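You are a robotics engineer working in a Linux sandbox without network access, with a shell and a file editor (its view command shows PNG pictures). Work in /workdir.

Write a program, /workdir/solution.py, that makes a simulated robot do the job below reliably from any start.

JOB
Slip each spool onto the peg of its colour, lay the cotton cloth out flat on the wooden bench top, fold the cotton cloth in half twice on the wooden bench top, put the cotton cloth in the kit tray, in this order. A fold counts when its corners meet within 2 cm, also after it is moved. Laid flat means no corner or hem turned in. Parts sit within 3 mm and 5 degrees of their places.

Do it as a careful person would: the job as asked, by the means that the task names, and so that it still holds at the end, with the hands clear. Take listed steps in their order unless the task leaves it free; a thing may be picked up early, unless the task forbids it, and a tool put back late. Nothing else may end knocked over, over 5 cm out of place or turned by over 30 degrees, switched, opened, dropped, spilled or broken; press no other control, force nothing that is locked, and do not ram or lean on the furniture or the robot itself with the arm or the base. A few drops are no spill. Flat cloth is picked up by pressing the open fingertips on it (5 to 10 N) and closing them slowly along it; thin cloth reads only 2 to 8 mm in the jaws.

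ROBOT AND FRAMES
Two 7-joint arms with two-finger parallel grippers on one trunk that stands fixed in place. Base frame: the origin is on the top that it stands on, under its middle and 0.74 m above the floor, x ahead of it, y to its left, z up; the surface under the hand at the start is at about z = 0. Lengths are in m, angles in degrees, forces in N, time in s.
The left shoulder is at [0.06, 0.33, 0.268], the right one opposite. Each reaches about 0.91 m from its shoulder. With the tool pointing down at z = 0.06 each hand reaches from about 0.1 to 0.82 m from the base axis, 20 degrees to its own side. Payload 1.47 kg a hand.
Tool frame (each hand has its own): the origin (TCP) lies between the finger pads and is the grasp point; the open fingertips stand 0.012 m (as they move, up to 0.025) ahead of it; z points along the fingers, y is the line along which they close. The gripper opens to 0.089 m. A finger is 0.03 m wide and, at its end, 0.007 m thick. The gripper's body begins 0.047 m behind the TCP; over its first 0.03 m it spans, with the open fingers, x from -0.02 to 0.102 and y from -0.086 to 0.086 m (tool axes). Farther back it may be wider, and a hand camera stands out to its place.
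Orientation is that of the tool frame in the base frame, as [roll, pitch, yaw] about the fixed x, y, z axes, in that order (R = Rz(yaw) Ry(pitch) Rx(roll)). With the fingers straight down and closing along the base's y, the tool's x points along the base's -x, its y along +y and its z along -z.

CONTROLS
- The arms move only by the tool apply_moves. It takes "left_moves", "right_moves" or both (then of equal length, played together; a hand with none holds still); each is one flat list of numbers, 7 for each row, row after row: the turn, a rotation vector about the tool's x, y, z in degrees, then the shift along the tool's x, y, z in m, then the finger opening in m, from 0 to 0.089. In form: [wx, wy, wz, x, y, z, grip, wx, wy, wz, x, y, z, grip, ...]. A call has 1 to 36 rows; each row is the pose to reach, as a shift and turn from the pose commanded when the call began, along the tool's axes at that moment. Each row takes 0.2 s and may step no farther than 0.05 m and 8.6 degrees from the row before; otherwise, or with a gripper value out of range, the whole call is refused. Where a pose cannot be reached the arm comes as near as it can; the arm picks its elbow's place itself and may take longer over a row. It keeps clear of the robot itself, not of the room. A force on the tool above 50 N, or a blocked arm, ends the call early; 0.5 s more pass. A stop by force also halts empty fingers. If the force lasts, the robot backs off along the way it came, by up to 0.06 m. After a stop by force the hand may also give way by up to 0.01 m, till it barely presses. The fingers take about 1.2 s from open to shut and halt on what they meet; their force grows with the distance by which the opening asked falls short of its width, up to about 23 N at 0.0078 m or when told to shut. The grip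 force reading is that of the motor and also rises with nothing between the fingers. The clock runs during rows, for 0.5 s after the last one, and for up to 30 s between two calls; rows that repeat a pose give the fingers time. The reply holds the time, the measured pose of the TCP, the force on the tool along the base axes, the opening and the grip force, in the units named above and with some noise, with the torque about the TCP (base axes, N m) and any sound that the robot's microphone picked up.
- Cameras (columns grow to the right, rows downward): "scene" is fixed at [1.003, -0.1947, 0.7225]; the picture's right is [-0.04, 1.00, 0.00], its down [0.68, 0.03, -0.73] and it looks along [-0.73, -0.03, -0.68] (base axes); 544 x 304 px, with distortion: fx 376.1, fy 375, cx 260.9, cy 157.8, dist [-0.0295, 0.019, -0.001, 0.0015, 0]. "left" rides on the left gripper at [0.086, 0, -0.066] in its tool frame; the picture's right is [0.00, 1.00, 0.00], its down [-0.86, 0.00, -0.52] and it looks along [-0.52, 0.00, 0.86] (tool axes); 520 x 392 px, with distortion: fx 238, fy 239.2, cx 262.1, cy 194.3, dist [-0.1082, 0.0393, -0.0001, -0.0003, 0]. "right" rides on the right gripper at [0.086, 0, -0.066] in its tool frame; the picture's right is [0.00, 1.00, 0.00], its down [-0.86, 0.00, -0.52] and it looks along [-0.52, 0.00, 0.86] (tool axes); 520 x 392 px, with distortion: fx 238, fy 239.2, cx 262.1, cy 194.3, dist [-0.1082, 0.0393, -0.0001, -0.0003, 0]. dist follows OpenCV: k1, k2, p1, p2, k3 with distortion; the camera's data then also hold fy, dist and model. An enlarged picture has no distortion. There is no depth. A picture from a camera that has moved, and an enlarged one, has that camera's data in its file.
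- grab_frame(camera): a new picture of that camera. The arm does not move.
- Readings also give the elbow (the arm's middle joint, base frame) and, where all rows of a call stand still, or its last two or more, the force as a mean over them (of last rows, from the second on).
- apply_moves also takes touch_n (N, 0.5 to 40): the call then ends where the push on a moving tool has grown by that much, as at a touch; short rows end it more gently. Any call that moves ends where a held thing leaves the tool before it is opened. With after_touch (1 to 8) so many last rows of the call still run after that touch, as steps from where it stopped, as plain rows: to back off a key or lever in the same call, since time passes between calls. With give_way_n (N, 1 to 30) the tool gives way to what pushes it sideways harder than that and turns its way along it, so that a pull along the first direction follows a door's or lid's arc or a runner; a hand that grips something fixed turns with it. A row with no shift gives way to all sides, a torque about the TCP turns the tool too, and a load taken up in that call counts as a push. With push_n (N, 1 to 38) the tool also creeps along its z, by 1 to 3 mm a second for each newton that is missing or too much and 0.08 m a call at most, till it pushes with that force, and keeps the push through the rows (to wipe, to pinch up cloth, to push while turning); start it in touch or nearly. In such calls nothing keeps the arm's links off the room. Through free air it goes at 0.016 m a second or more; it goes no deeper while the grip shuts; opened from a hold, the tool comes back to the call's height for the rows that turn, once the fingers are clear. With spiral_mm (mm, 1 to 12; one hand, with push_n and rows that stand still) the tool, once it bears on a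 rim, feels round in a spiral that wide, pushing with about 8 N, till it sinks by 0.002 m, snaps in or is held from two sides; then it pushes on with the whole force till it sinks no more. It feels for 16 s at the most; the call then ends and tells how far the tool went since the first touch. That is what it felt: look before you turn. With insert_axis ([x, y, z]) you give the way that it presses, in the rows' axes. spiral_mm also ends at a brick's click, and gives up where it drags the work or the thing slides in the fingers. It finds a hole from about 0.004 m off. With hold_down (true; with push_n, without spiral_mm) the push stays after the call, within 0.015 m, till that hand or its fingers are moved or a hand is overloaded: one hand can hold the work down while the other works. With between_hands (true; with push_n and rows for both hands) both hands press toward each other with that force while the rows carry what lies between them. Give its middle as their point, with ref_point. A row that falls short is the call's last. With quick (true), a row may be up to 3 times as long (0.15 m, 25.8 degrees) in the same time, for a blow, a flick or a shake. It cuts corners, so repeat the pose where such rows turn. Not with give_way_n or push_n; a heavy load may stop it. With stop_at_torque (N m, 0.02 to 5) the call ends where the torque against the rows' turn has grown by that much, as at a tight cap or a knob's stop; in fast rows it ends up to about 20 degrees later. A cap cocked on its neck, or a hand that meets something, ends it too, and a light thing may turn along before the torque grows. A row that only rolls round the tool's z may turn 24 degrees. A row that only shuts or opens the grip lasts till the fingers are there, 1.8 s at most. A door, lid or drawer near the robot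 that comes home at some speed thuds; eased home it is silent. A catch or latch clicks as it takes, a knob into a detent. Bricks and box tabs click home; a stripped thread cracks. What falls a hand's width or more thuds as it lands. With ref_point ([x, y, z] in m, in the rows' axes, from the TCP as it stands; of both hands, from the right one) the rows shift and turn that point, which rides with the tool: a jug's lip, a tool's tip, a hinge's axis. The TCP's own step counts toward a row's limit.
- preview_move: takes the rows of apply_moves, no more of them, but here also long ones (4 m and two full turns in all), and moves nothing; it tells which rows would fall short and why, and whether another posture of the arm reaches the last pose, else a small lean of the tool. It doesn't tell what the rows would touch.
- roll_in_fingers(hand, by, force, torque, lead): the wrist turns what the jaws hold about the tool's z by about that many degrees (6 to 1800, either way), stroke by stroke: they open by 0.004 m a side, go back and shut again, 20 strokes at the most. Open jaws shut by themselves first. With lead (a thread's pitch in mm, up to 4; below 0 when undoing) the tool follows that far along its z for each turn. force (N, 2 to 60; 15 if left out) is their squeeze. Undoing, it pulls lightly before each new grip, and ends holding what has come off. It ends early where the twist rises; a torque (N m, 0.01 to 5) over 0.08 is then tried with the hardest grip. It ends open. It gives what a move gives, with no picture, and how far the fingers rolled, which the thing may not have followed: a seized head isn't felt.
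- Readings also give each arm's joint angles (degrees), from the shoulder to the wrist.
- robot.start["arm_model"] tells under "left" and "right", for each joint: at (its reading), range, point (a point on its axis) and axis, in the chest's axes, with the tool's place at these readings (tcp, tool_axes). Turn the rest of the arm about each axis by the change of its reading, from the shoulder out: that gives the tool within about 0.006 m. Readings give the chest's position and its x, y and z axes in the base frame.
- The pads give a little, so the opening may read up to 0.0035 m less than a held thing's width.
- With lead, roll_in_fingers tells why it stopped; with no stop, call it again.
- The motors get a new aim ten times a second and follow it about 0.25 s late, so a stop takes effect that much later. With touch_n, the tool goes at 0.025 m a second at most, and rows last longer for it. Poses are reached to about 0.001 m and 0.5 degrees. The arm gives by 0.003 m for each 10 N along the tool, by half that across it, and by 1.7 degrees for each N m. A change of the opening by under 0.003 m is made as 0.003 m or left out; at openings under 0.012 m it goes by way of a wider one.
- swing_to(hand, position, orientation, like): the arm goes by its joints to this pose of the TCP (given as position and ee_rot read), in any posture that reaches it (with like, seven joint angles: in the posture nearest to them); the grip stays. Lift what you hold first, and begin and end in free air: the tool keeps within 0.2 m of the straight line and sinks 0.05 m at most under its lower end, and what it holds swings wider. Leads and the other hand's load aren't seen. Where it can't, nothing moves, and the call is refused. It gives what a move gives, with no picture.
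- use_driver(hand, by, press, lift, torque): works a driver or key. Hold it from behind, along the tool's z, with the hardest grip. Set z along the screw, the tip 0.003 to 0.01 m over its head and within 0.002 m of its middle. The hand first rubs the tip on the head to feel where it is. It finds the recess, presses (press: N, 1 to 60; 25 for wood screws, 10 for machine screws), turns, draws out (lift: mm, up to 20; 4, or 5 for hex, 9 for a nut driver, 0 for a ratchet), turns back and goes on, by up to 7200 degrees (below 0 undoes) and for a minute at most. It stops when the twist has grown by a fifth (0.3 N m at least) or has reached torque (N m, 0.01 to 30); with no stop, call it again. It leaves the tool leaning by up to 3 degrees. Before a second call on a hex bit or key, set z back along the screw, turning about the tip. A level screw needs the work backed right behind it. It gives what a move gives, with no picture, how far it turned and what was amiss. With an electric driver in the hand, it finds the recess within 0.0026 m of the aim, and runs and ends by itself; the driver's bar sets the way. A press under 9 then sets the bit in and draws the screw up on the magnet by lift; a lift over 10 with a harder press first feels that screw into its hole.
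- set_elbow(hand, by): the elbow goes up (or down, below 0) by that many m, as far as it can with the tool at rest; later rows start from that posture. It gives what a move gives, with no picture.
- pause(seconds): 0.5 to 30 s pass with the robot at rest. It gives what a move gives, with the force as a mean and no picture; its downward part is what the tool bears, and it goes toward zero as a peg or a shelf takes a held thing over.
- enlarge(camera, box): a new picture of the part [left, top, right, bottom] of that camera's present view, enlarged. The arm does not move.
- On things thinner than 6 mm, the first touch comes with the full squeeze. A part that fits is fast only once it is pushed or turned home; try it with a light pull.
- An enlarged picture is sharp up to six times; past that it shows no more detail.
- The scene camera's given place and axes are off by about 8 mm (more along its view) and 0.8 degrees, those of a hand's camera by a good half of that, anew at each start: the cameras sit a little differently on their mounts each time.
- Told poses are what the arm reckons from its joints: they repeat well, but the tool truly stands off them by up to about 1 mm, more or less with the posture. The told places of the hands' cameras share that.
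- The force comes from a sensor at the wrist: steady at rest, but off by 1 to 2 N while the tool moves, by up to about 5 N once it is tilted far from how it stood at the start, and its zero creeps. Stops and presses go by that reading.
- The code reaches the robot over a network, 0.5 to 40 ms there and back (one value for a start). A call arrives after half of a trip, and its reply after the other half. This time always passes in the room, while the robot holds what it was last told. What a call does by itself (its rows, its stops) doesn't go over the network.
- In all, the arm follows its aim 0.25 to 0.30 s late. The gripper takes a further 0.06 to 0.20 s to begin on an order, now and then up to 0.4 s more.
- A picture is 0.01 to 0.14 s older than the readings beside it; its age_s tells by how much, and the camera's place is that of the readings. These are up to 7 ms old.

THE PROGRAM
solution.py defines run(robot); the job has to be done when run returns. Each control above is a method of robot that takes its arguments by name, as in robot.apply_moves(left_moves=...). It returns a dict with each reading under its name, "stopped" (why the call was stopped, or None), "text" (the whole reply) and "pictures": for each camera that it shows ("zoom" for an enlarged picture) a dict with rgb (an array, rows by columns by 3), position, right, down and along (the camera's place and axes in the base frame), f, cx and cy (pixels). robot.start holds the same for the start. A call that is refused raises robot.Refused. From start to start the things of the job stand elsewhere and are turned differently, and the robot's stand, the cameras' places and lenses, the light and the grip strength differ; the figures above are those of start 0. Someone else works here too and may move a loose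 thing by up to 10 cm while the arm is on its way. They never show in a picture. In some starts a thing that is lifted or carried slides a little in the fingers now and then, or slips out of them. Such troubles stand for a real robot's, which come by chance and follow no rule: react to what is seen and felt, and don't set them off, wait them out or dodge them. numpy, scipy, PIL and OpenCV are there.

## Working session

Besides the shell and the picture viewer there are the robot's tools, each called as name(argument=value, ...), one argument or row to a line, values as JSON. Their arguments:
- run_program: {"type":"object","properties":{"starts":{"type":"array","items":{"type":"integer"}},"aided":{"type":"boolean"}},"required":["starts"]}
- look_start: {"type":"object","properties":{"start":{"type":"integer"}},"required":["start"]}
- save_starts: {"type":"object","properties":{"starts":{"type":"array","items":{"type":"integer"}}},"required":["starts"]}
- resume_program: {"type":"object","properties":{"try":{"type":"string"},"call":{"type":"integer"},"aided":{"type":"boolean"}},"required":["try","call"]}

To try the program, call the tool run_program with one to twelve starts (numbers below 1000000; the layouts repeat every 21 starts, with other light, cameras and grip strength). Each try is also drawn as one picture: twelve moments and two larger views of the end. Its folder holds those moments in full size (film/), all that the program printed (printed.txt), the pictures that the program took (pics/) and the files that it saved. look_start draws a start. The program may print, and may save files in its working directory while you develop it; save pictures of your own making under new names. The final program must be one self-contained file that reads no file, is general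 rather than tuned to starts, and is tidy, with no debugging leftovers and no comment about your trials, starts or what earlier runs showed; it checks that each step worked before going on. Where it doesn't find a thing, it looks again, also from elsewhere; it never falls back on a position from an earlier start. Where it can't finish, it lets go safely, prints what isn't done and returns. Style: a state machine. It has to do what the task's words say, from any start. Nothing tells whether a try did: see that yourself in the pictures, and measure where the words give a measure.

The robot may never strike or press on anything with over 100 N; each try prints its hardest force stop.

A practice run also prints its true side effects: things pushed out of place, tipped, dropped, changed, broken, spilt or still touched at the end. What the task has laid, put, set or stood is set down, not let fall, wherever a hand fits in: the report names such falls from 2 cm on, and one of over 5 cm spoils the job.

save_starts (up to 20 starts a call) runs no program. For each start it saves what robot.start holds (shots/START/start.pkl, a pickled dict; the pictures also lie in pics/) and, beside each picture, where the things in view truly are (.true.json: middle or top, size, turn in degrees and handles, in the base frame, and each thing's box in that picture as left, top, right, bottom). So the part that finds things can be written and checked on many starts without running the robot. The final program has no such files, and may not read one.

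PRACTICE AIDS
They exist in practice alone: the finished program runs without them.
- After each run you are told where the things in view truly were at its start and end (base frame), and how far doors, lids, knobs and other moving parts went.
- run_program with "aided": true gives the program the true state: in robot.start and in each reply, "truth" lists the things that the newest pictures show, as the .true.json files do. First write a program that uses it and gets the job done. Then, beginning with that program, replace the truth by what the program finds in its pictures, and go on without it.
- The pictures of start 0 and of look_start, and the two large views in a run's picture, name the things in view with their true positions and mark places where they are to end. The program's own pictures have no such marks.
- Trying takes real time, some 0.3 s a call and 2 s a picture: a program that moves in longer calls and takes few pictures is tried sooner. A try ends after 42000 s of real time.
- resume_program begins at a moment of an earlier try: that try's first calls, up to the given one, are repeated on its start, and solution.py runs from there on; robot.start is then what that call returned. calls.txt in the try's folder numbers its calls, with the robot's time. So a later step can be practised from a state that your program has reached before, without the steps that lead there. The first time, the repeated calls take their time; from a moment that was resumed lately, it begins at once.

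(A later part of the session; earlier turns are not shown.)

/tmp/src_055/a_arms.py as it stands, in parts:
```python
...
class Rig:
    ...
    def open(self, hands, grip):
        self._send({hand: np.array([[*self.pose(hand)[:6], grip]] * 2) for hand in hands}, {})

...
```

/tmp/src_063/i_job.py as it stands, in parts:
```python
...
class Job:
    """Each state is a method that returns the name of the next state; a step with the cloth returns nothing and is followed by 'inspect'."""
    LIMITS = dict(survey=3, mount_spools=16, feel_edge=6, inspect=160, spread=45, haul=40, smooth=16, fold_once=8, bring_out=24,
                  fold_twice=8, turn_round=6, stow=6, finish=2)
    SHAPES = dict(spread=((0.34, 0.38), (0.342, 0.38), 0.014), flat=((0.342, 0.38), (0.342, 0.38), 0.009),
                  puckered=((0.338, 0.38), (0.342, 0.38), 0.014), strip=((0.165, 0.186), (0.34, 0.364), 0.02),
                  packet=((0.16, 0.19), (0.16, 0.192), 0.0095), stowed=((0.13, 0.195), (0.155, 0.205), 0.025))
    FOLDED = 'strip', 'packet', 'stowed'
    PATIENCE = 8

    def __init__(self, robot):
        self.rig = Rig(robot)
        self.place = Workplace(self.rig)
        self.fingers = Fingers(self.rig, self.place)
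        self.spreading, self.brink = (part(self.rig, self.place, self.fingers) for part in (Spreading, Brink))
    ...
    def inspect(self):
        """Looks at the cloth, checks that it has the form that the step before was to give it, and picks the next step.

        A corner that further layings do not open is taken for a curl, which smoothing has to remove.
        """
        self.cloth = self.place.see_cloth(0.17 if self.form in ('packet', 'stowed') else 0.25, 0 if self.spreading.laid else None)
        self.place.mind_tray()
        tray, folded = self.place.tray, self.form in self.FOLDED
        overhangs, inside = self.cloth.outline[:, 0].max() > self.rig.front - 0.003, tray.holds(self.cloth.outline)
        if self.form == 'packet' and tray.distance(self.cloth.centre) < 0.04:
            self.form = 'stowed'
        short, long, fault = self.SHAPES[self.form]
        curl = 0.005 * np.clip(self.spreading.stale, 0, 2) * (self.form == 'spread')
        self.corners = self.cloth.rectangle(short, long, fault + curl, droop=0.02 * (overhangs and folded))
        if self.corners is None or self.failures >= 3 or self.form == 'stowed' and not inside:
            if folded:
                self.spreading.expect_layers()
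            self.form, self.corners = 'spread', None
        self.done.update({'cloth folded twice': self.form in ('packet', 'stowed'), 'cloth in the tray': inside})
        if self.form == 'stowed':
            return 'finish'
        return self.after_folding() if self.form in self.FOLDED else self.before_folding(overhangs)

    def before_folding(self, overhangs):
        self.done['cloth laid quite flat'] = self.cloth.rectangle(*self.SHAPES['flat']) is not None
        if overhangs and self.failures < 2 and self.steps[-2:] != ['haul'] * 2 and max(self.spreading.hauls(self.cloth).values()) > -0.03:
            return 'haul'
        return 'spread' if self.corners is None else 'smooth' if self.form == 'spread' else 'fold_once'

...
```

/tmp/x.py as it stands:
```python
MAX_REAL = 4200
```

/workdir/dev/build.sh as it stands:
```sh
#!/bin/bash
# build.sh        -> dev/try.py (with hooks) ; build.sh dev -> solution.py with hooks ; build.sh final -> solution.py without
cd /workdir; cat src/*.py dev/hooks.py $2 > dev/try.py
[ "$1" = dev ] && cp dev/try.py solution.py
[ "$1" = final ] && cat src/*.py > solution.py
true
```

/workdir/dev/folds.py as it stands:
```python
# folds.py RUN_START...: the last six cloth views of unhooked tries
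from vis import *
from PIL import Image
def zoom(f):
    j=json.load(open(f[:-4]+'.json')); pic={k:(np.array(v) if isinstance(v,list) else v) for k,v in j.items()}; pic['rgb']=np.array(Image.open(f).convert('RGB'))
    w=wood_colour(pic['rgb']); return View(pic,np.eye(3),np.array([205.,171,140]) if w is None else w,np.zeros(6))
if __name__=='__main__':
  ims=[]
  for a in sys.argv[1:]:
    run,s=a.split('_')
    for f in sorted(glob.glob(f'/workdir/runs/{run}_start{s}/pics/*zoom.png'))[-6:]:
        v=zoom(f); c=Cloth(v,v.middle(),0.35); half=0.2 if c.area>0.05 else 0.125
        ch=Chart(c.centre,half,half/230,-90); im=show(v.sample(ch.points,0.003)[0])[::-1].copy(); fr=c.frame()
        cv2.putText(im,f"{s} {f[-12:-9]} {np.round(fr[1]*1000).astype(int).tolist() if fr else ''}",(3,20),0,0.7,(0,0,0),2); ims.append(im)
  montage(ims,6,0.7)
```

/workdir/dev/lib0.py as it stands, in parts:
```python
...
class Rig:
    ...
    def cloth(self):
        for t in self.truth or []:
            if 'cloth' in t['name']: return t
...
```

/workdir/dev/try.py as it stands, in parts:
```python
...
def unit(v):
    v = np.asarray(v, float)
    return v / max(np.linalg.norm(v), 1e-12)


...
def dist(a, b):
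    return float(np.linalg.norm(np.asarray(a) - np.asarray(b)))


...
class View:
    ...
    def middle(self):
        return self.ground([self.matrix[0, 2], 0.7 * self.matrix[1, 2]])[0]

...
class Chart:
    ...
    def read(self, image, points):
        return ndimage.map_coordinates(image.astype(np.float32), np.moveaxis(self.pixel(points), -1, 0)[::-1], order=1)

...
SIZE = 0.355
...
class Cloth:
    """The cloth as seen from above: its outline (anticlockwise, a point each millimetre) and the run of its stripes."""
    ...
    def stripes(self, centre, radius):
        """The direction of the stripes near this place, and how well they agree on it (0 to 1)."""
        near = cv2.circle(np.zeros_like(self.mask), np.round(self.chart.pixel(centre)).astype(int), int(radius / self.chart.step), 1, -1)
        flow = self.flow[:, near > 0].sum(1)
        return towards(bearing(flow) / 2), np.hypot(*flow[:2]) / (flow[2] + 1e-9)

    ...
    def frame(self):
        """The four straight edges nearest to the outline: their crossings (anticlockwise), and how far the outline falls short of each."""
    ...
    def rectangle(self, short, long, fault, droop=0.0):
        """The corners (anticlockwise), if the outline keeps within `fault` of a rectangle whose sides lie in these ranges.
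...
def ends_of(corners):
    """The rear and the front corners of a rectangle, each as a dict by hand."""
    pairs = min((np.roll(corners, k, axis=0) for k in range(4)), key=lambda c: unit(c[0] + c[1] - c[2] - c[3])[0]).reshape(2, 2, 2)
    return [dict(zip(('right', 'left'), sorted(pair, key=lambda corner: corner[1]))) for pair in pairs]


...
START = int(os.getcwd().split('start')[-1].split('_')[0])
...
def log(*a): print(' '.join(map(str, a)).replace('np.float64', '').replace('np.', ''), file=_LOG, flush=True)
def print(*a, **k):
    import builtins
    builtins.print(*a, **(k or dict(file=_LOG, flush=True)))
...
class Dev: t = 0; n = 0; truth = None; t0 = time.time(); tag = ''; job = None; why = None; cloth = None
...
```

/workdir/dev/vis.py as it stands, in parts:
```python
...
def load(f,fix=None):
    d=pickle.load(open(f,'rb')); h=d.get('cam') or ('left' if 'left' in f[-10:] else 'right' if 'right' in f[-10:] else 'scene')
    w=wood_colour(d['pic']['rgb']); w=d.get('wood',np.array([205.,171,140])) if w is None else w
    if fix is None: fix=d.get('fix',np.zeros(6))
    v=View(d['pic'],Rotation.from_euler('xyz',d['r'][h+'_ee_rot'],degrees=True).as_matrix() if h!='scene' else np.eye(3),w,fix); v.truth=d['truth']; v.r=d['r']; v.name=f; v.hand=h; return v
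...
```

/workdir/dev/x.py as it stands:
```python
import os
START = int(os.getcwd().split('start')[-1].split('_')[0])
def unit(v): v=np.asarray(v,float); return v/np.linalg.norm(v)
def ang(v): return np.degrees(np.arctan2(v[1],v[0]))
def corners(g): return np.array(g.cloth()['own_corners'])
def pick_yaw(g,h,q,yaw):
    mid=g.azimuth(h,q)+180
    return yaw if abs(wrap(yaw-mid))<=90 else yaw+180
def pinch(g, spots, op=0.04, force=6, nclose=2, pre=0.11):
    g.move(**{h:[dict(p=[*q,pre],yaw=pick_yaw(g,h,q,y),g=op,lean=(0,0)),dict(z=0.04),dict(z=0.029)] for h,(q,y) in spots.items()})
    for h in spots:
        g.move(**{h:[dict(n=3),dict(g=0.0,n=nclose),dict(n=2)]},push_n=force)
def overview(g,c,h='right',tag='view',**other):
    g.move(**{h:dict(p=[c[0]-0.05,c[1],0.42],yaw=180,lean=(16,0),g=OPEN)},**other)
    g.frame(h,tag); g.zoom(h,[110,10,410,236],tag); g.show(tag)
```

View /workdir/dev/v.png

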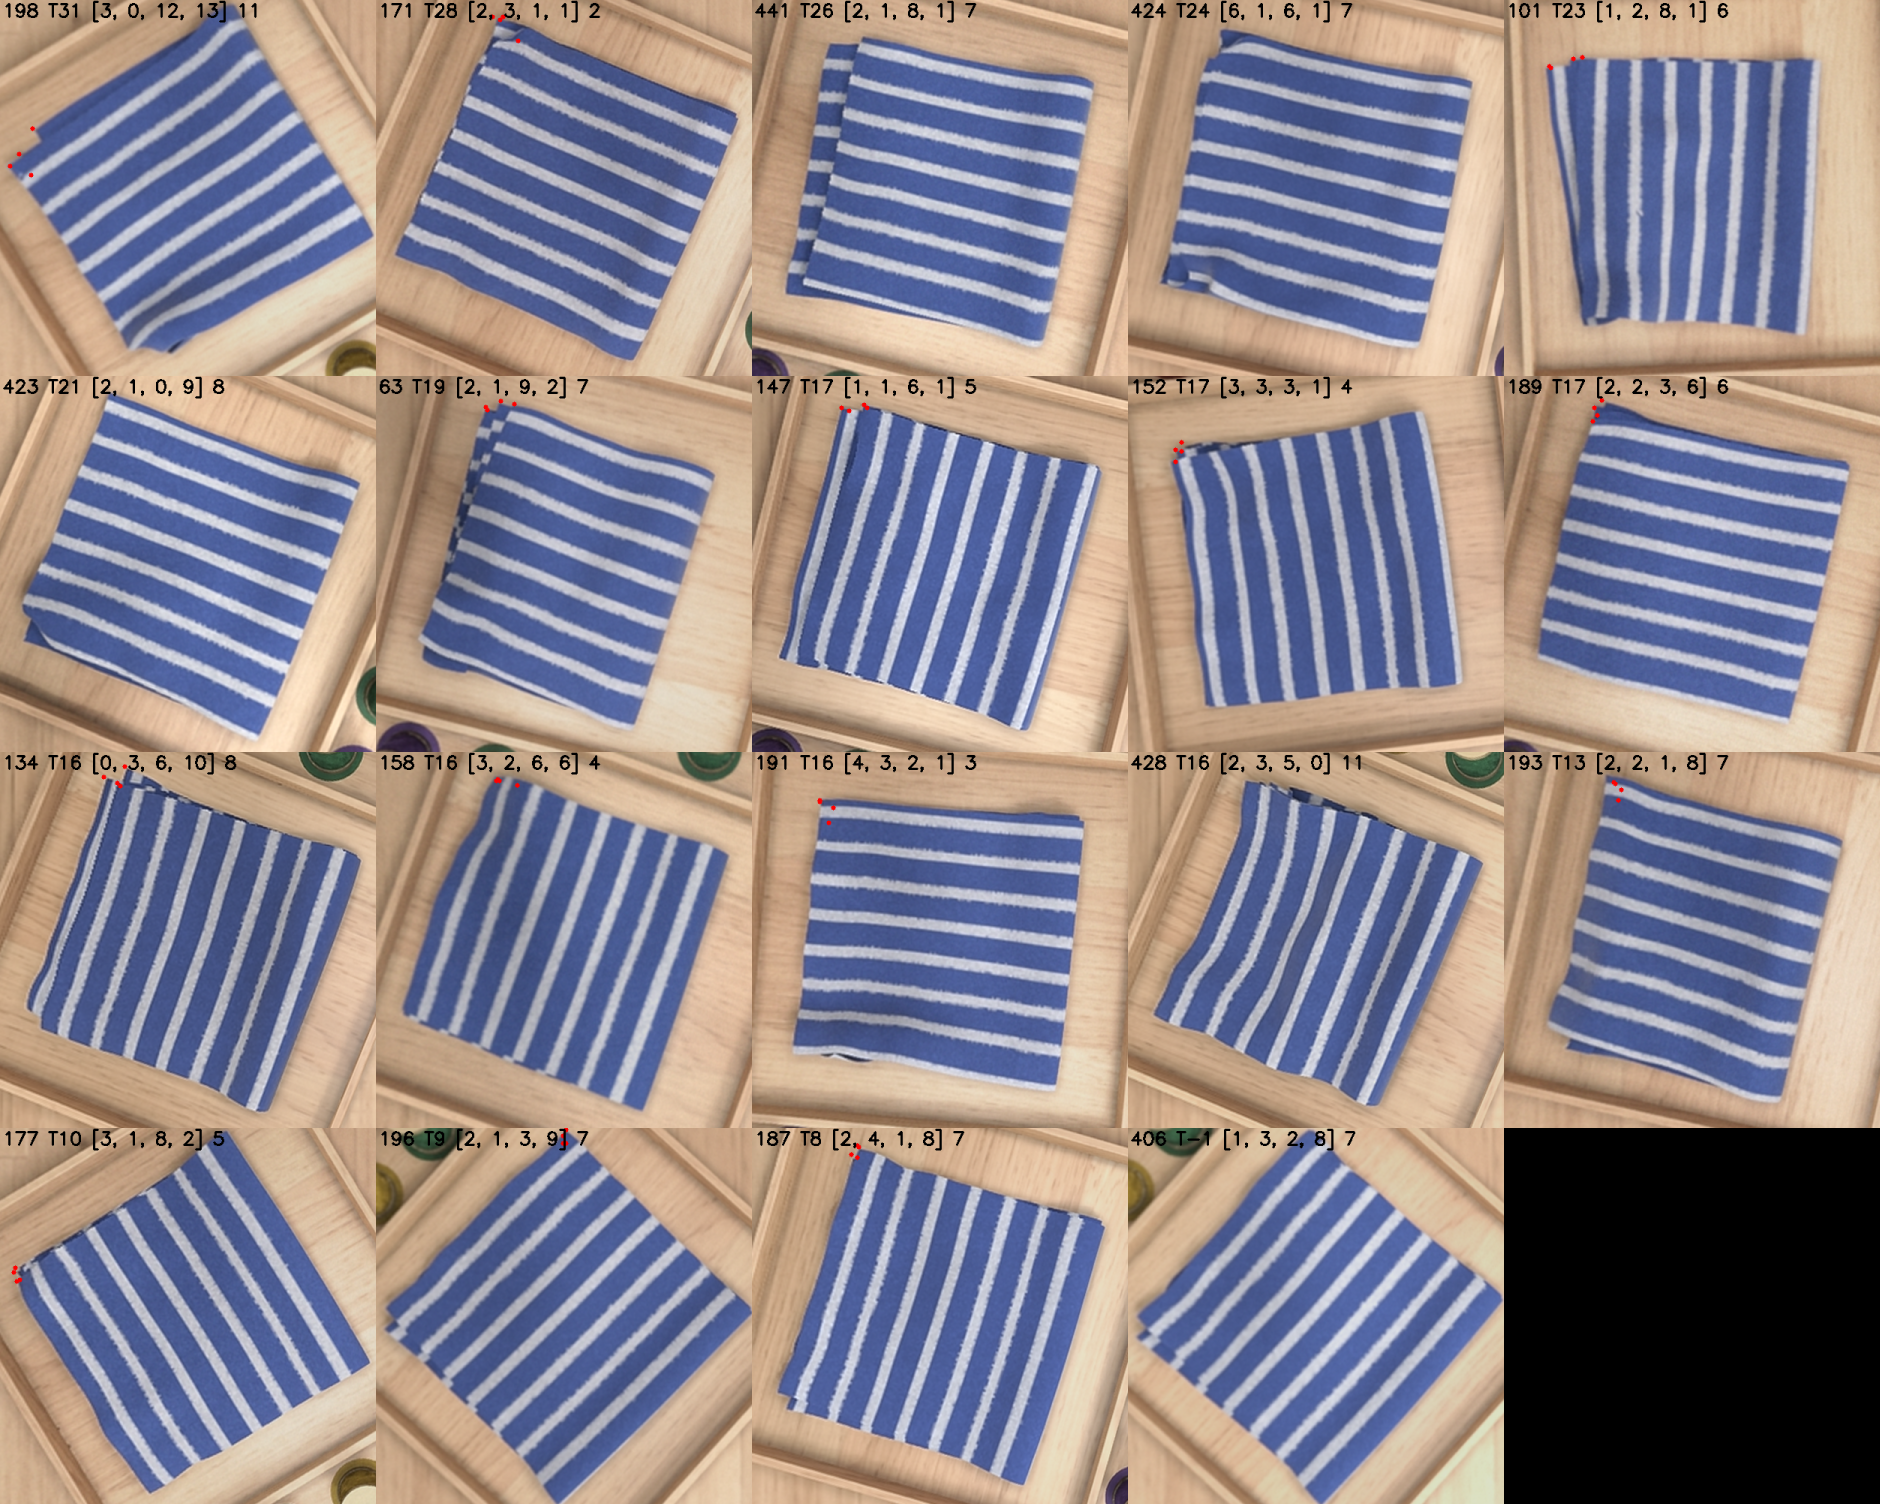

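```bash
cd /workdir/dev; cat > ovs.py <<'E'
from vis import *
out=pickle.load(open('/tmp/feat.pkl','rb'))
rows=[]
for o in out:
    A=[a/SIZE**2 for a,f in o['f']]
    i=max(k for k,a in enumerate(A) if a>0.4)
    s,p=o['f'][i][1],o['f'][i+1][1]
    (rs,_),(rp,fp)=ends_of(s['corners']),ends_of(p['corners'])
    d={h:np.round((rp[h]-rs[h])*1000).astype(int).tolist() for h in ('right','left')}
    st=[round(max(f['gaps'].max(),f['astray'])) for a,f in o['f'] if 0.4<a/SIZE**2<0.6][-2:]
    pk=[round(max(f['gaps'].max(),f['astray'])) for a,f in o['f'][i+1:]]
    L=[round(1000*dist(rp[h],fp[h])) for h in ('right','left')]
    rows.append((o['true'],f"{o['run']} {o['s']:3d} T{o['true']:3d} shift {d} len {L} strip {st} packet {pk} stowed sides {np.sort(o['f'][-1][1]['sides']).round().astype(int).tolist()}"))
for _,r in sorted(rows,key=lambda r:r[0]): print(r)
E
python3 ovs.py
```

```text
061 400 T -1 shift {'right': [-1, 0], 'left': [-1, 0]} len [175, 175] strip [3, 4] packet [3, 2, 2, 5] stowed sides [173, 179, 179, 183]
061 401 T -1 shift {'right': [1, 0], 'left': [0, 1]} len [177, 180] strip [4, 4] packet [3, 3, 3, 5] stowed sides [174, 180, 182, 182]
061 402 T -1 shift {'right': [2, 0], 'left': [3, 0]} len [179, 180] strip [2, 3] packet [3, 3, 2, 7] stowed sides [179, 180, 180, 183]
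061 403 T -1 shift {'right': [11, -1], 'left': [8, -1]} len [176, 176] strip [5, 5] packet [3, 2, 3, 4] stowed sides [175, 179, 180, 185]
061 404 T -1 shift {'right': [0, 1], 'left': [-6, 1]} len [173, 176] strip [7, 5] packet [2, 2, 4, 6] stowed sides [171, 175, 175, 180]
061 405 T -1 shift {'right': [-2, 0], 'left': [-2, 3]} len [172, 172] strip [3, 5] packet [4, 3, 4, 4] stowed sides [176, 176, 179, 179]
061 406 T -1 shift {'right': [15, -6], 'left': [11, 1]} len [178, 179] strip [2, 5] packet [7, 7, 5, 8] stowed sides [180, 181, 182, 183]
061 407 T -1 shift {'right': [-1, 0], 'left': [-3, -1]} len [171, 169] strip [5, 5] packet [3, 3, 2, 4] stowed sides [172, 174, 177, 183]
061 408 T -1 shift {'right': [-1, 0], 'left': [-1, -2]} len [168, 171] strip [4, 6] packet [2, 2, 2, 6] stowed sides [180, 184, 187, 189]
061 409 T -1 shift {'right': [3, -1], 'left': [3, -1]} len [182, 184] strip [3, 4] packet [3, 2, 2, 4] stowed sides [172, 176, 178, 181]
061 410 T -1 shift {'right': [-1, -2], 'left': [-1, 0]} len [175, 176] strip [7, 6] packet [3, 3, 3, 3] stowed sides [178, 179, 181, 184]
062 412 T -1 shift {'right': [-1, 0], 'left': [-1, -1]} len [176, 175] strip [5, 4] packet [4, 4, 2, 4] stowed sides [157, 165, 181, 187]
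062 413 T -1 shift {'right': [7, 1], 'left': [6, -1]} len [174, 174] strip [3, 3] packet [2, 2, 3, 6] stowed sides [164, 167, 180, 184]
062 414 T -1 shift {'right': [1, 1], 'left': [0, 0]} len [176, 176] strip [4, 5] packet [3, 3, 2, 3] stowed sides [171, 171, 173, 178]
062 415 T -1 shift {'right': [-1, -1], 'left': [-1, -2]} len [171, 176] strip [11, 12] packet [3, 3, 4, 4] stowed sides [175, 179, 180, 182]
062 416 T -1 shift {'right': [-9, 14], 'left': [0, 16]} len [178, 179] strip [11, 12] packet [4, 3, 4, 4] stowed sides [178, 180, 182, 182]
062 417 T -1 shift {'right': [2, -1], 'left': [-1, -1]} len [180, 179] strip [4, 5] packet [3, 3, 2, 4] stowed sides [173, 176, 179, 180]
062 418 T -1 shift {'right': [5, -3], 'left': [6, -3]} len [172, 173] strip [2, 4] packet [3, 2, 3, 6] stowed sides [180, 181, 182, 184]
062 419 T -1 shift {'right': [-2, -1], 'left': [-3, -3]} len [176, 174] strip [3, 4] packet [3, 3, 3, 5] stowed sides [176, 180, 180, 183]
062 421 T -1 shift {'right': [0, -1], 'left': [-2, -1]} len [176, 177] strip [3, 4] packet [2, 3, 3, 9] stowed sides [160, 167, 181, 184]
062 422 T -1 shift {'right': [-1, 1], 'left': [-1, -1]} len [179, 179] strip [6, 6] packet [3, 3, 3, 3] stowed sides [177, 180, 181, 182]
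062 432 T -1 shift {'right': [0, 1], 'left': [1, 3]} len [180, 176] strip [2, 4] packet [3, 2, 3, 5] stowed sides [171, 177, 178, 179]
052 180 T  3 shift {'right': [-5, 1], 'left': [-3, -1]} len [175, 178] strip [3, 5] packet [3, 2, 4, 4] stowed sides [174, 179, 180, 185]
063 427 T  3 shift {'right': [3, -2], 'left': [-2, 0]} len [179, 177] strip [3, 4] packet [2, 2, 3, 4] stowed sides [170, 178, 179, 183]
057 197 T  4 shift {'right': [-2, 0], 'left': [-2, -1]} len [176, 176] strip [3, 3] packet [3, 2, 2, 4] stowed sides [172, 176, 178, 185]
049 160 T  5 shift {'right': [0, 0], 'left': [1, -2]} len [175, 176] strip [2, 6] packet [3, 3, 3, 5] stowed sides [178, 181, 182, 182]
057 200 T  5 shift {'right': [1, 0], 'left': [-2, -3]} len [175, 176] strip [3, 4] packet [3, 2, 2, 4] stowed sides [175, 177, 181, 183]
044 135 T  6 shift {'right': [-1, 1], 'left': [-3, -1]} len [174, 178] strip [5, 4] packet [2, 3, 3, 5] stowed sides [174, 178, 179, 185]
044 143 T  6 shift {'right': [-11, 1], 'left': [-11, -1]} len [175, 178] strip [3, 3] packet [4, 3, 4, 4] stowed sides [163, 163, 174, 184]
044 144 T  6 shift {'right': [-2, 0], 'left': [-3, -1]} len [176, 177] strip [3, 4] packet [2, 3, 2, 2] stowed sides [176, 176, 177, 184]
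052 178 T  6 shift {'right': [-1, 0], 'left': [1, -1]} len [175, 176] strip [3, 4] packet [3, 2, 3, 3] stowed sides [176, 181, 183, 185]
044 137 T  7 shift {'right': [8, -3], 'left': [8, -4]} len [175, 176] strip [3, 3] packet [3, 3, 4, 4] stowed sides [179, 179, 180, 180]
049 157 T  7 shift {'right': [-5, 0], 'left': [-12, 0]} len [175, 179] strip [3, 2] packet [4, 2, 5, 5] stowed sides [158, 159, 182, 182]
057 192 T  7 shift {'right': [-1, -1], 'left': [-2, 0]} len [176, 174] strip [3, 4] packet [2, 2, 3, 3] stowed sides [177, 180, 181, 182]
049 162 T  8 shift {'right': [-1, -1], 'left': [-5, -1]} len [172, 176] strip [17, 15] packet [4, 4, 4, 5] stowed sides [165, 168, 170, 188]
052 181 T  8 shift {'right': [-3, -3], 'left': [-8, -3]} len [174, 177] strip [2, 7] packet [4, 4, 5, 4] stowed sides [176, 179, 181, 181]
052 186 T  8 shift {'right': [-1, -1], 'left': [-3, -1]} len [176, 176] strip [3, 3] packet [2, 2, 3, 4] stowed sides [176, 180, 181, 184]
052 187 T  8 shift {'right': [1, -1], 'left': [0, 4]} len [175, 177] strip [3, 3] packet [7, 7, 5, 8] stowed sides [179, 180, 180, 183]
057 190 T  8 shift {'right': [0, -1], 'left': [-1, -2]} len [174, 175] strip [3, 3] packet [3, 2, 2, 5] stowed sides [173, 176, 179, 184]
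063 431 T  8 shift {'right': [2, -1], 'left': [-1, 0]} len [180, 182] strip [7, 6] packet [3, 3, 5, 5] stowed sides [169, 177, 183, 183]
044 136 T  9 shift {'right': [-4, 1], 'left': [-7, 1]} len [178, 180] strip [4, 4] packet [4, 2, 3, 4] stowed sides [177, 178, 179, 182]
044 139 T  9 shift {'right': [-1, -2], 'left': [-1, -3]} len [176, 180] strip [3, 3] packet [3, 3, 4, 4] stowed sides [171, 176, 177, 183]
049 155 T  9 shift {'right': [5, -2], 'left': [5, -2]} len [176, 176] strip [3, 3] packet [2, 2, 3, 5] stowed sides [164, 175, 178, 181]
049 156 T  9 shift {'right': [-2, -1], 'left': [0, 2]} len [176, 176] strip [3, 4] packet [2, 2, 4, 4] stowed sides [177, 179, 181, 183]
049 163 T  9 shift {'right': [-2, 1], 'left': [-2, -1]} len [177, 178] strip [4, 6] packet [2, 2, 3, 4] stowed sides [175, 179, 179, 184]
049 164 T  9 shift {'right': [-3, 0], 'left': [0, 3]} len [176, 174] strip [2, 4] packet [4, 4, 3, 5] stowed sides [178, 179, 181, 184]
052 184 T  9 shift {'right': [0, 0], 'left': [-1, -1]} len [173, 174] strip [3, 4] packet [3, 2, 2, 3] stowed sides [175, 182, 184, 185]
057 196 T  9 shift {'right': [14, -6], 'left': [8, 0]} len [174, 177] strip [3, 4] packet [7, 7, 4, 9] stowed sides [181, 181, 181, 181]
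063 425 T  9 shift {'right': [0, -1], 'left': [-4, -5]} len [174, 181] strip [5, 4] packet [4, 3, 6, 4] stowed sides [174, 178, 179, 184]
063 429 T  9 shift {'right': [-2, -1], 'left': [-3, -1]} len [180, 182] strip [3, 4] packet [3, 3, 4, 4] stowed sides [178, 179, 180, 180]
044 142 T 10 shift {'right': [-8, -1], 'left': [-11, -3]} len [173, 179] strip [2, 3] packet [3, 3, 3, 4] stowed sides [174, 179, 179, 181]
052 177 T 10 shift {'right': [-2, 1], 'left': [-1, 0]} len [174, 175] strip [8, 7] packet [2, 3, 3, 8] stowed sides [177, 179, 180, 183]
057 194 T 10 shift {'right': [-5, -1], 'left': [-3, 4]} len [177, 176] strip [10, 8] packet [6, 3, 9, 6] stowed sides [178, 181, 182, 185]
063 430 T 10 shift {'right': [-3, 0], 'left': [-2, 1]} len [177, 181] strip [5, 5] packet [3, 4, 4, 5] stowed sides [184, 185, 186, 188]
063 462 T 10 shift {'right': [-3, 0], 'left': [-6, 0]} len [172, 169] strip [3, 4] packet [4, 6, 6, 6] stowed sides [158, 158, 173, 182]
049 165 T 11 shift {'right': [-5, 0], 'left': [0, -1]} len [177, 178] strip [3, 5] packet [3, 3, 4, 3] stowed sides [176, 178, 180, 183]
057 201 T 11 shift {'right': [-2, -2], 'left': [-2, 1]} len [175, 176] strip [4, 5] packet [4, 3, 4, 4] stowed sides [176, 179, 180, 181]
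063 438 T 11 shift {'right': [6, -3], 'left': [5, -3]} len [178, 182] strip [4, 6] packet [3, 3, 5, 4] stowed sides [178, 179, 180, 181]
052 172 T 13 shift {'right': [0, -2], 'left': [-2, 1]} len [177, 176] strip [5, 4] packet [5, 4, 4, 3] stowed sides [174, 181, 182, 186]
052 183 T 13 shift {'right': [0, 1], 'left': [1, 2]} len [174, 175] strip [14, 10] packet [4, 4, 4, 5] stowed sides [173, 175, 182, 186]
057 193 T 13 shift {'right': [-1, 1], 'left': [0, 1]} len [175, 176] strip [7, 8] packet [3, 3, 2, 8] stowed sides [162, 164, 182, 185]
044 141 T 14 shift {'right': [-11, 0], 'left': [-7, -1]} len [174, 178] strip [7, 5] packet [6, 5, 6, 5] stowed sides [164, 167, 174, 182]
049 168 T 14 shift {'right': [-5, 2], 'left': [-5, 2]} len [174, 175] strip [6, 6] packet [4, 4, 5, 4] stowed sides [160, 161, 175, 185]
063 426 T 15 shift {'right': [0, -2], 'left': [0, -1]} len [176, 176] strip [9, 10] packet [3, 2, 3, 6] stowed sides [178, 179, 179, 182]
044 134 T 16 shift {'right': [-11, 0], 'left': [-12, -1]} len [177, 179] strip [4, 3] packet [3, 7, 8, 10] stowed sides [178, 180, 181, 183]
049 158 T 16 shift {'right': [-6, 1], 'left': [-6, -1]} len [176, 174] strip [4, 4] packet [2, 3, 2, 6] stowed sides [173, 178, 183, 186]
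057 191 T 16 shift {'right': [-3, 1], 'left': [2, -2]} len [174, 176] strip [6, 7] packet [3, 4, 5, 4] stowed sides [172, 181, 181, 188]
063 428 T 16 shift {'right': [0, 0], 'left': [0, -1]} len [176, 174] strip [4, 4] packet [3, 3, 2, 11] stowed sides [160, 164, 179, 183]
044 147 T 17 shift {'right': [-18, 1], 'left': [-14, 1]} len [176, 176] strip [4, 4] packet [6, 6, 7, 6] stowed sides [179, 179, 181, 183]
049 152 T 17 shift {'right': [1, -2], 'left': [-3, 0]} len [175, 176] strip [6, 4] packet [3, 3, 4, 4] stowed sides [174, 175, 177, 183]
052 189 T 17 shift {'right': [0, 1], 'left': [-2, 1]} len [176, 175] strip [5, 5] packet [2, 3, 6, 6] stowed sides [179, 181, 181, 181]
044  63 T 19 shift {'right': [-13, 1], 'left': [-9, 3]} len [177, 176] strip [5, 10] packet [7, 7, 5, 9] stowed sides [154, 164, 183, 183]
063 423 T 21 shift {'right': [0, -1], 'left': [0, 2]} len [178, 175] strip [8, 9] packet [4, 3, 2, 9] stowed sides [177, 181, 183, 184]
044 101 T 23 shift {'right': [-9, -1], 'left': [-10, -2]} len [173, 180] strip [2, 4] packet [4, 3, 3, 8] stowed sides [154, 179, 183, 189]
063 424 T 24 shift {'right': [10, 14], 'left': [18, 12]} len [177, 178] strip [19, 18] packet [3, 4, 4, 7] stowed sides [178, 181, 182, 186]
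063 441 T 26 shift {'right': [-3, 3], 'left': [-13, 6]} len [164, 180] strip [6, 6] packet [8, 8, 6, 8] stowed sides [179, 179, 180, 184]
049 171 T 28 shift {'right': [0, 1], 'left': [-2, -1]} len [175, 176] strip [5, 10] packet [3, 3, 4, 3] stowed sides [175, 178, 179, 181]
057 198 T 31 shift {'right': [-5, -4], 'left': [-12, -4]} len [179, 178] strip [14, 15] packet [10, 12, 10, 13] stowed sides [177, 182, 184, 187]
```

```bash
cd /workdir/dev; cat > stc.py <<'E'
from vis import *
from folds import zoom
out=pickle.load(open('/tmp/feat.pkl','rb')); rows=[]
for o in out:
    d=f"/workdir/runs/{o['run']}_start{o['s']}"
    if o['C'] is not None: v=[v for v in map(load,sorted(glob.glob(d+'/k*inspect*.pkl'))[-3:]) if 'fy' not in v.picture][-1]
    else: v=zoom(sorted(glob.glob(d+'/pics/*zoom.png'))[-1])
    c=Cloth(v,v.middle(),0.27); K,g=c.frame(); run,_=c.stripes(c.centre,0.05); r=[]
    for k in range(4):
        p=K[k]+0.012*(unit(K[k-1]-K[k])+unit(K[k-3]-K[k])); w,e=c.stripes(p,0.014)
        r.append(e*(2*(w@run)**2-1))
    rows.append((min(r),o['s'],o['true'],np.round(r,2)))
for r in sorted(rows,key=lambda r:r[0])[:24]: print(r[1:])
E
python3 stc.py
```

```text
(63, 19, array([ 0.96,  0.94, -0.02,  0.97]))
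(416, -1, array([0.96, 0.97, 0.82, 0.36]))
(183, 13, array([0.38, 0.85, 0.92, 0.95]))
(162, 8, array([0.97, 0.46, 0.97, 0.94]))
(441, 26, array([0.91, 0.97, 0.6 , 0.58]))
(143, 6, array([0.93, 0.94, 0.97, 0.6 ]))
(134, 16, array([0.99, 0.98, 0.61, 0.98]))
(424, 24, array([0.94, 0.97, 0.69, 0.64]))
(431, 8, array([0.65, 0.99, 0.98, 0.95]))
(164, 9, array([0.96, 0.96, 0.66, 0.97]))
(428, 16, array([0.99, 0.99, 0.69, 0.98]))
(139, 9, array([0.87, 0.98, 0.69, 0.97]))
(462, 10, array([0.97, 0.95, 0.7 , 0.95]))
(423, 21, array([0.96, 0.97, 0.99, 0.73]))
(152, 17, array([0.99, 0.98, 0.98, 0.74]))
(136, 9, array([0.94, 0.97, 0.93, 0.75]))
(171, 28, array([0.96, 0.98, 0.76, 0.97]))
(201, 11, array([0.98, 0.97, 0.99, 0.77]))
(421, -1, array([0.98, 0.98, 0.78, 0.95]))
(438, 11, array([0.95, 0.99, 0.79, 0.99]))
(155, 9, array([0.95, 0.82, 0.98, 0.97]))
(429, 9, array([0.96, 0.98, 0.85, 0.99]))
(101, 23, array([0.99, 0.96, 0.95, 0.85]))
(418, -1, array([0.99, 0.98, 0.98, 0.87]))
```

```bash
cd /workdir; python3 - <<'E'
p='src/i_job.py'; s=open(p).read()
s=s.replace("""    LIMITS = dict(survey=3, mount_spools=16, feel_edge=6, inspect=160, spread=45, haul=40, smooth=16, fold_once=8, bring_out=24,
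                  fold_twice=8, turn_round=6, stow=6, finish=2)""","""    LIMITS = dict(survey=3, mount_spools=16, feel_edge=6, inspect=260, spread=80, haul=60, smooth=24, fold_once=10, bring_out=40,
                  fold_twice=12, turn_round=10, stow=10, finish=2)""")
s=s.replace("""strip=((0.165, 0.186), (0.34, 0.364), 0.02),
                  packet=((0.16, 0.19), (0.16, 0.192), 0.0095), stowed=((0.13, 0.195), (0.155, 0.205), 0.025))""","""strip=((0.165, 0.186), (0.34, 0.364), 0.0075),
                  packet=((0.16, 0.19), (0.16, 0.192), 0.0075), stowed=((0.13, 0.195), (0.155, 0.205), 0.0075))""")
s=s.replace("""        A corner that further layings do not open is taken for a curl, which smoothing has to remove.
        \"\"\"
        self.cloth = self.place""","""        Layers that are out of register notch the outline; such a cloth is laid out and folded afresh.
        \"\"\"
        self.cloth = self.place""")
s=s.replace("""        curl = 0.005 * np.clip(self.spreading.stale, 0, 2) * (self.form == 'spread')
        self.corners = self.cloth.rectangle(short, long, fault + curl, droop""","""        self.corners = self.cloth.rectangle(short, long, fault + self.leeway(), droop""")
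s=s.replace("""    def before_folding(self, overhangs):""","""    def leeway(self):
        \"\"\"How much more the outline may be off when fresh tries do not mend it. A corner that layings do not open is left to smoothing.\"\"\"
        if self.form in self.FOLDED:
            return 0.002 * max(self.visits['fold_once'] - 2, 0)
        return 0.005 * np.clip(self.spreading.stale, 0, 2) * (self.form == 'spread')

    def before_folding(self, overhangs):""")
open(p,'w').write(s)
E
diff /tmp/src_063/i_job.py src/i_job.py
cat > /tmp/force.py <<'E'
MAX_REAL = 4300
_leeway = Job.leeway
def _leeway2(self):
    if self.form == ['strip', 'stowed', 'packet', 'stowed'][START % 4] and not getattr(Dev, 'forced', 0):
        Dev.forced = 1; log('FORCED', self.form); return -1.0
    return _leeway(self)
Job.leeway = _leeway2
E
cat dev/dryall.sh; cat dev/dry.py | head -40; grep -h "^STATE finish" runs/057_start*/log.txt
```

```text
7,8c7,8
<     LIMITS = dict(survey=3, mount_spools=16, feel_edge=6, inspect=160, spread=45, haul=40, smooth=16, fold_once=8, bring_out=24,
<                   fold_twice=8, turn_round=6, stow=6, finish=2)
---
>     LIMITS = dict(survey=3, mount_spools=16, feel_edge=6, inspect=260, spread=80, haul=60, smooth=24, fold_once=10, bring_out=40,
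>                   fold_twice=12, turn_round=10, stow=10, finish=2)
10,11c10,11
<                   puckered=((0.338, 0.38), (0.342, 0.38), 0.014), strip=((0.165, 0.186), (0.34, 0.364), 0.02),
<                   packet=((0.16, 0.19), (0.16, 0.192), 0.0095), stowed=((0.13, 0.195), (0.155, 0.205), 0.025))
---
>                   puckered=((0.338, 0.38), (0.342, 0.38), 0.014), strip=((0.165, 0.186), (0.34, 0.364), 0.0075),
>                   packet=((0.16, 0.19), (0.16, 0.192), 0.0075), stowed=((0.13, 0.195), (0.155, 0.205), 0.0075))
55c55
<         A corner that further layings do not open is taken for a curl, which smoothing has to remove.
---
>         Layers that are out of register notch the outline; such a cloth is laid out and folded afresh.
64,65c64
<         curl = 0.005 * np.clip(self.spreading.stale, 0, 2) * (self.form == 'spread')
<         self.corners = self.cloth.rectangle(short, long, fault + curl, droop=0.02 * (overhangs and folded))
---
>         self.corners = self.cloth.rectangle(short, long, fault + self.leeway(), droop=0.02 * (overhangs and folded))
73a73,78
> 
>     def leeway(self):
>         """How much more the outline may be off when fresh tries do not mend it. A corner that layings do not open is left to smoothing."""
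>         if self.form in self.FOLDED:
>             return 0.002 * max(self.visits['fold_once'] - 2, 0)
>         return 0.005 * np.clip(self.spreading.stale, 0, 2) * (self.form == 'spread')
#!/bin/bash
cd /workdir; echo ${@:-$(seq 0 20)} | tr ' ' '\n' | xargs -P 2 -I{} sh -c 'python3 dev/dry.py {} 2>&1 | tail -3' | sort -n
import os; os.environ['OMP_NUM_THREADS']=os.environ['OPENBLAS_NUM_THREADS']='1'
import sys,time; sys.path.insert(0,'/workdir/dev')
from fake import *
cv2.setNumThreads(1)
n=int(sys.argv[1]); ns=load(n,'/workdir/dev/try.py'); f=Fake(n,ns); t=time.time(); ns['run'](f); L=open('log.txt').read().splitlines()
short={'survey':'V','mount_spools':'M','feel_edge':'E','inspect':'.','spread':'S','haul':'h','fold_once':'1','bring_out':'b','fold_twice':'2','turn_round':'r','stow':'T','finish':'F','smooth':'m','pat':'p'}
print(n,''.join(short[l.split()[1]] if l.startswith('STATE') else '!' if l.startswith('TROUBLE') else 'd' if l.startswith('DRAW (True') else '' for l in L),'sim',f.r['time_s'],'cpu',round(time.time()-t),L[-1],*[l[:330] for l in L if l.startswith('TROUBLE')][:1])
STATE finish t 379.6 real 795
STATE finish t 428.8 real 896
STATE finish t 512.2 real 1235
STATE finish t 414.1 real 890
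STATE finish t 626.1 real 1430
STATE finish t 381.1 real 806
STATE finish t 428.4 real 910
STATE finish t 451.1 real 967
STATE finish t 455.8 real 968
STATE finish t 382.6 real 773
```

```bash
cd /workdir; dev/build.sh x /tmp/x.py; dev/dryall.sh 0 6; dev/build.sh dev /tmp/force.py; python3 -c "import ast;ast.parse(open('solution.py').read())"; tail -8 solution.py; rm -rf /tmp/src_064; cp -r src /tmp/src_064
```

```text
0 VMME.Sd.S.h.m.1.b.2.r.b.T.F sim 353.7 cpu 27 The job is done.
6 VMME.Sd.S.h.m.1.b.2.r.b.T.F sim 353.0 cpu 29 The job is done.
Fingers.carry = _carry4
MAX_REAL = 4300
_leeway = Job.leeway
def _leeway2(self):
    if self.form == ['strip', 'stowed', 'packet', 'stowed'][START % 4] and not getattr(Dev, 'forced', 0):
        Dev.forced = 1; log('FORCED', self.form); return -1.0
    return _leeway(self)
Job.leeway = _leeway2
```

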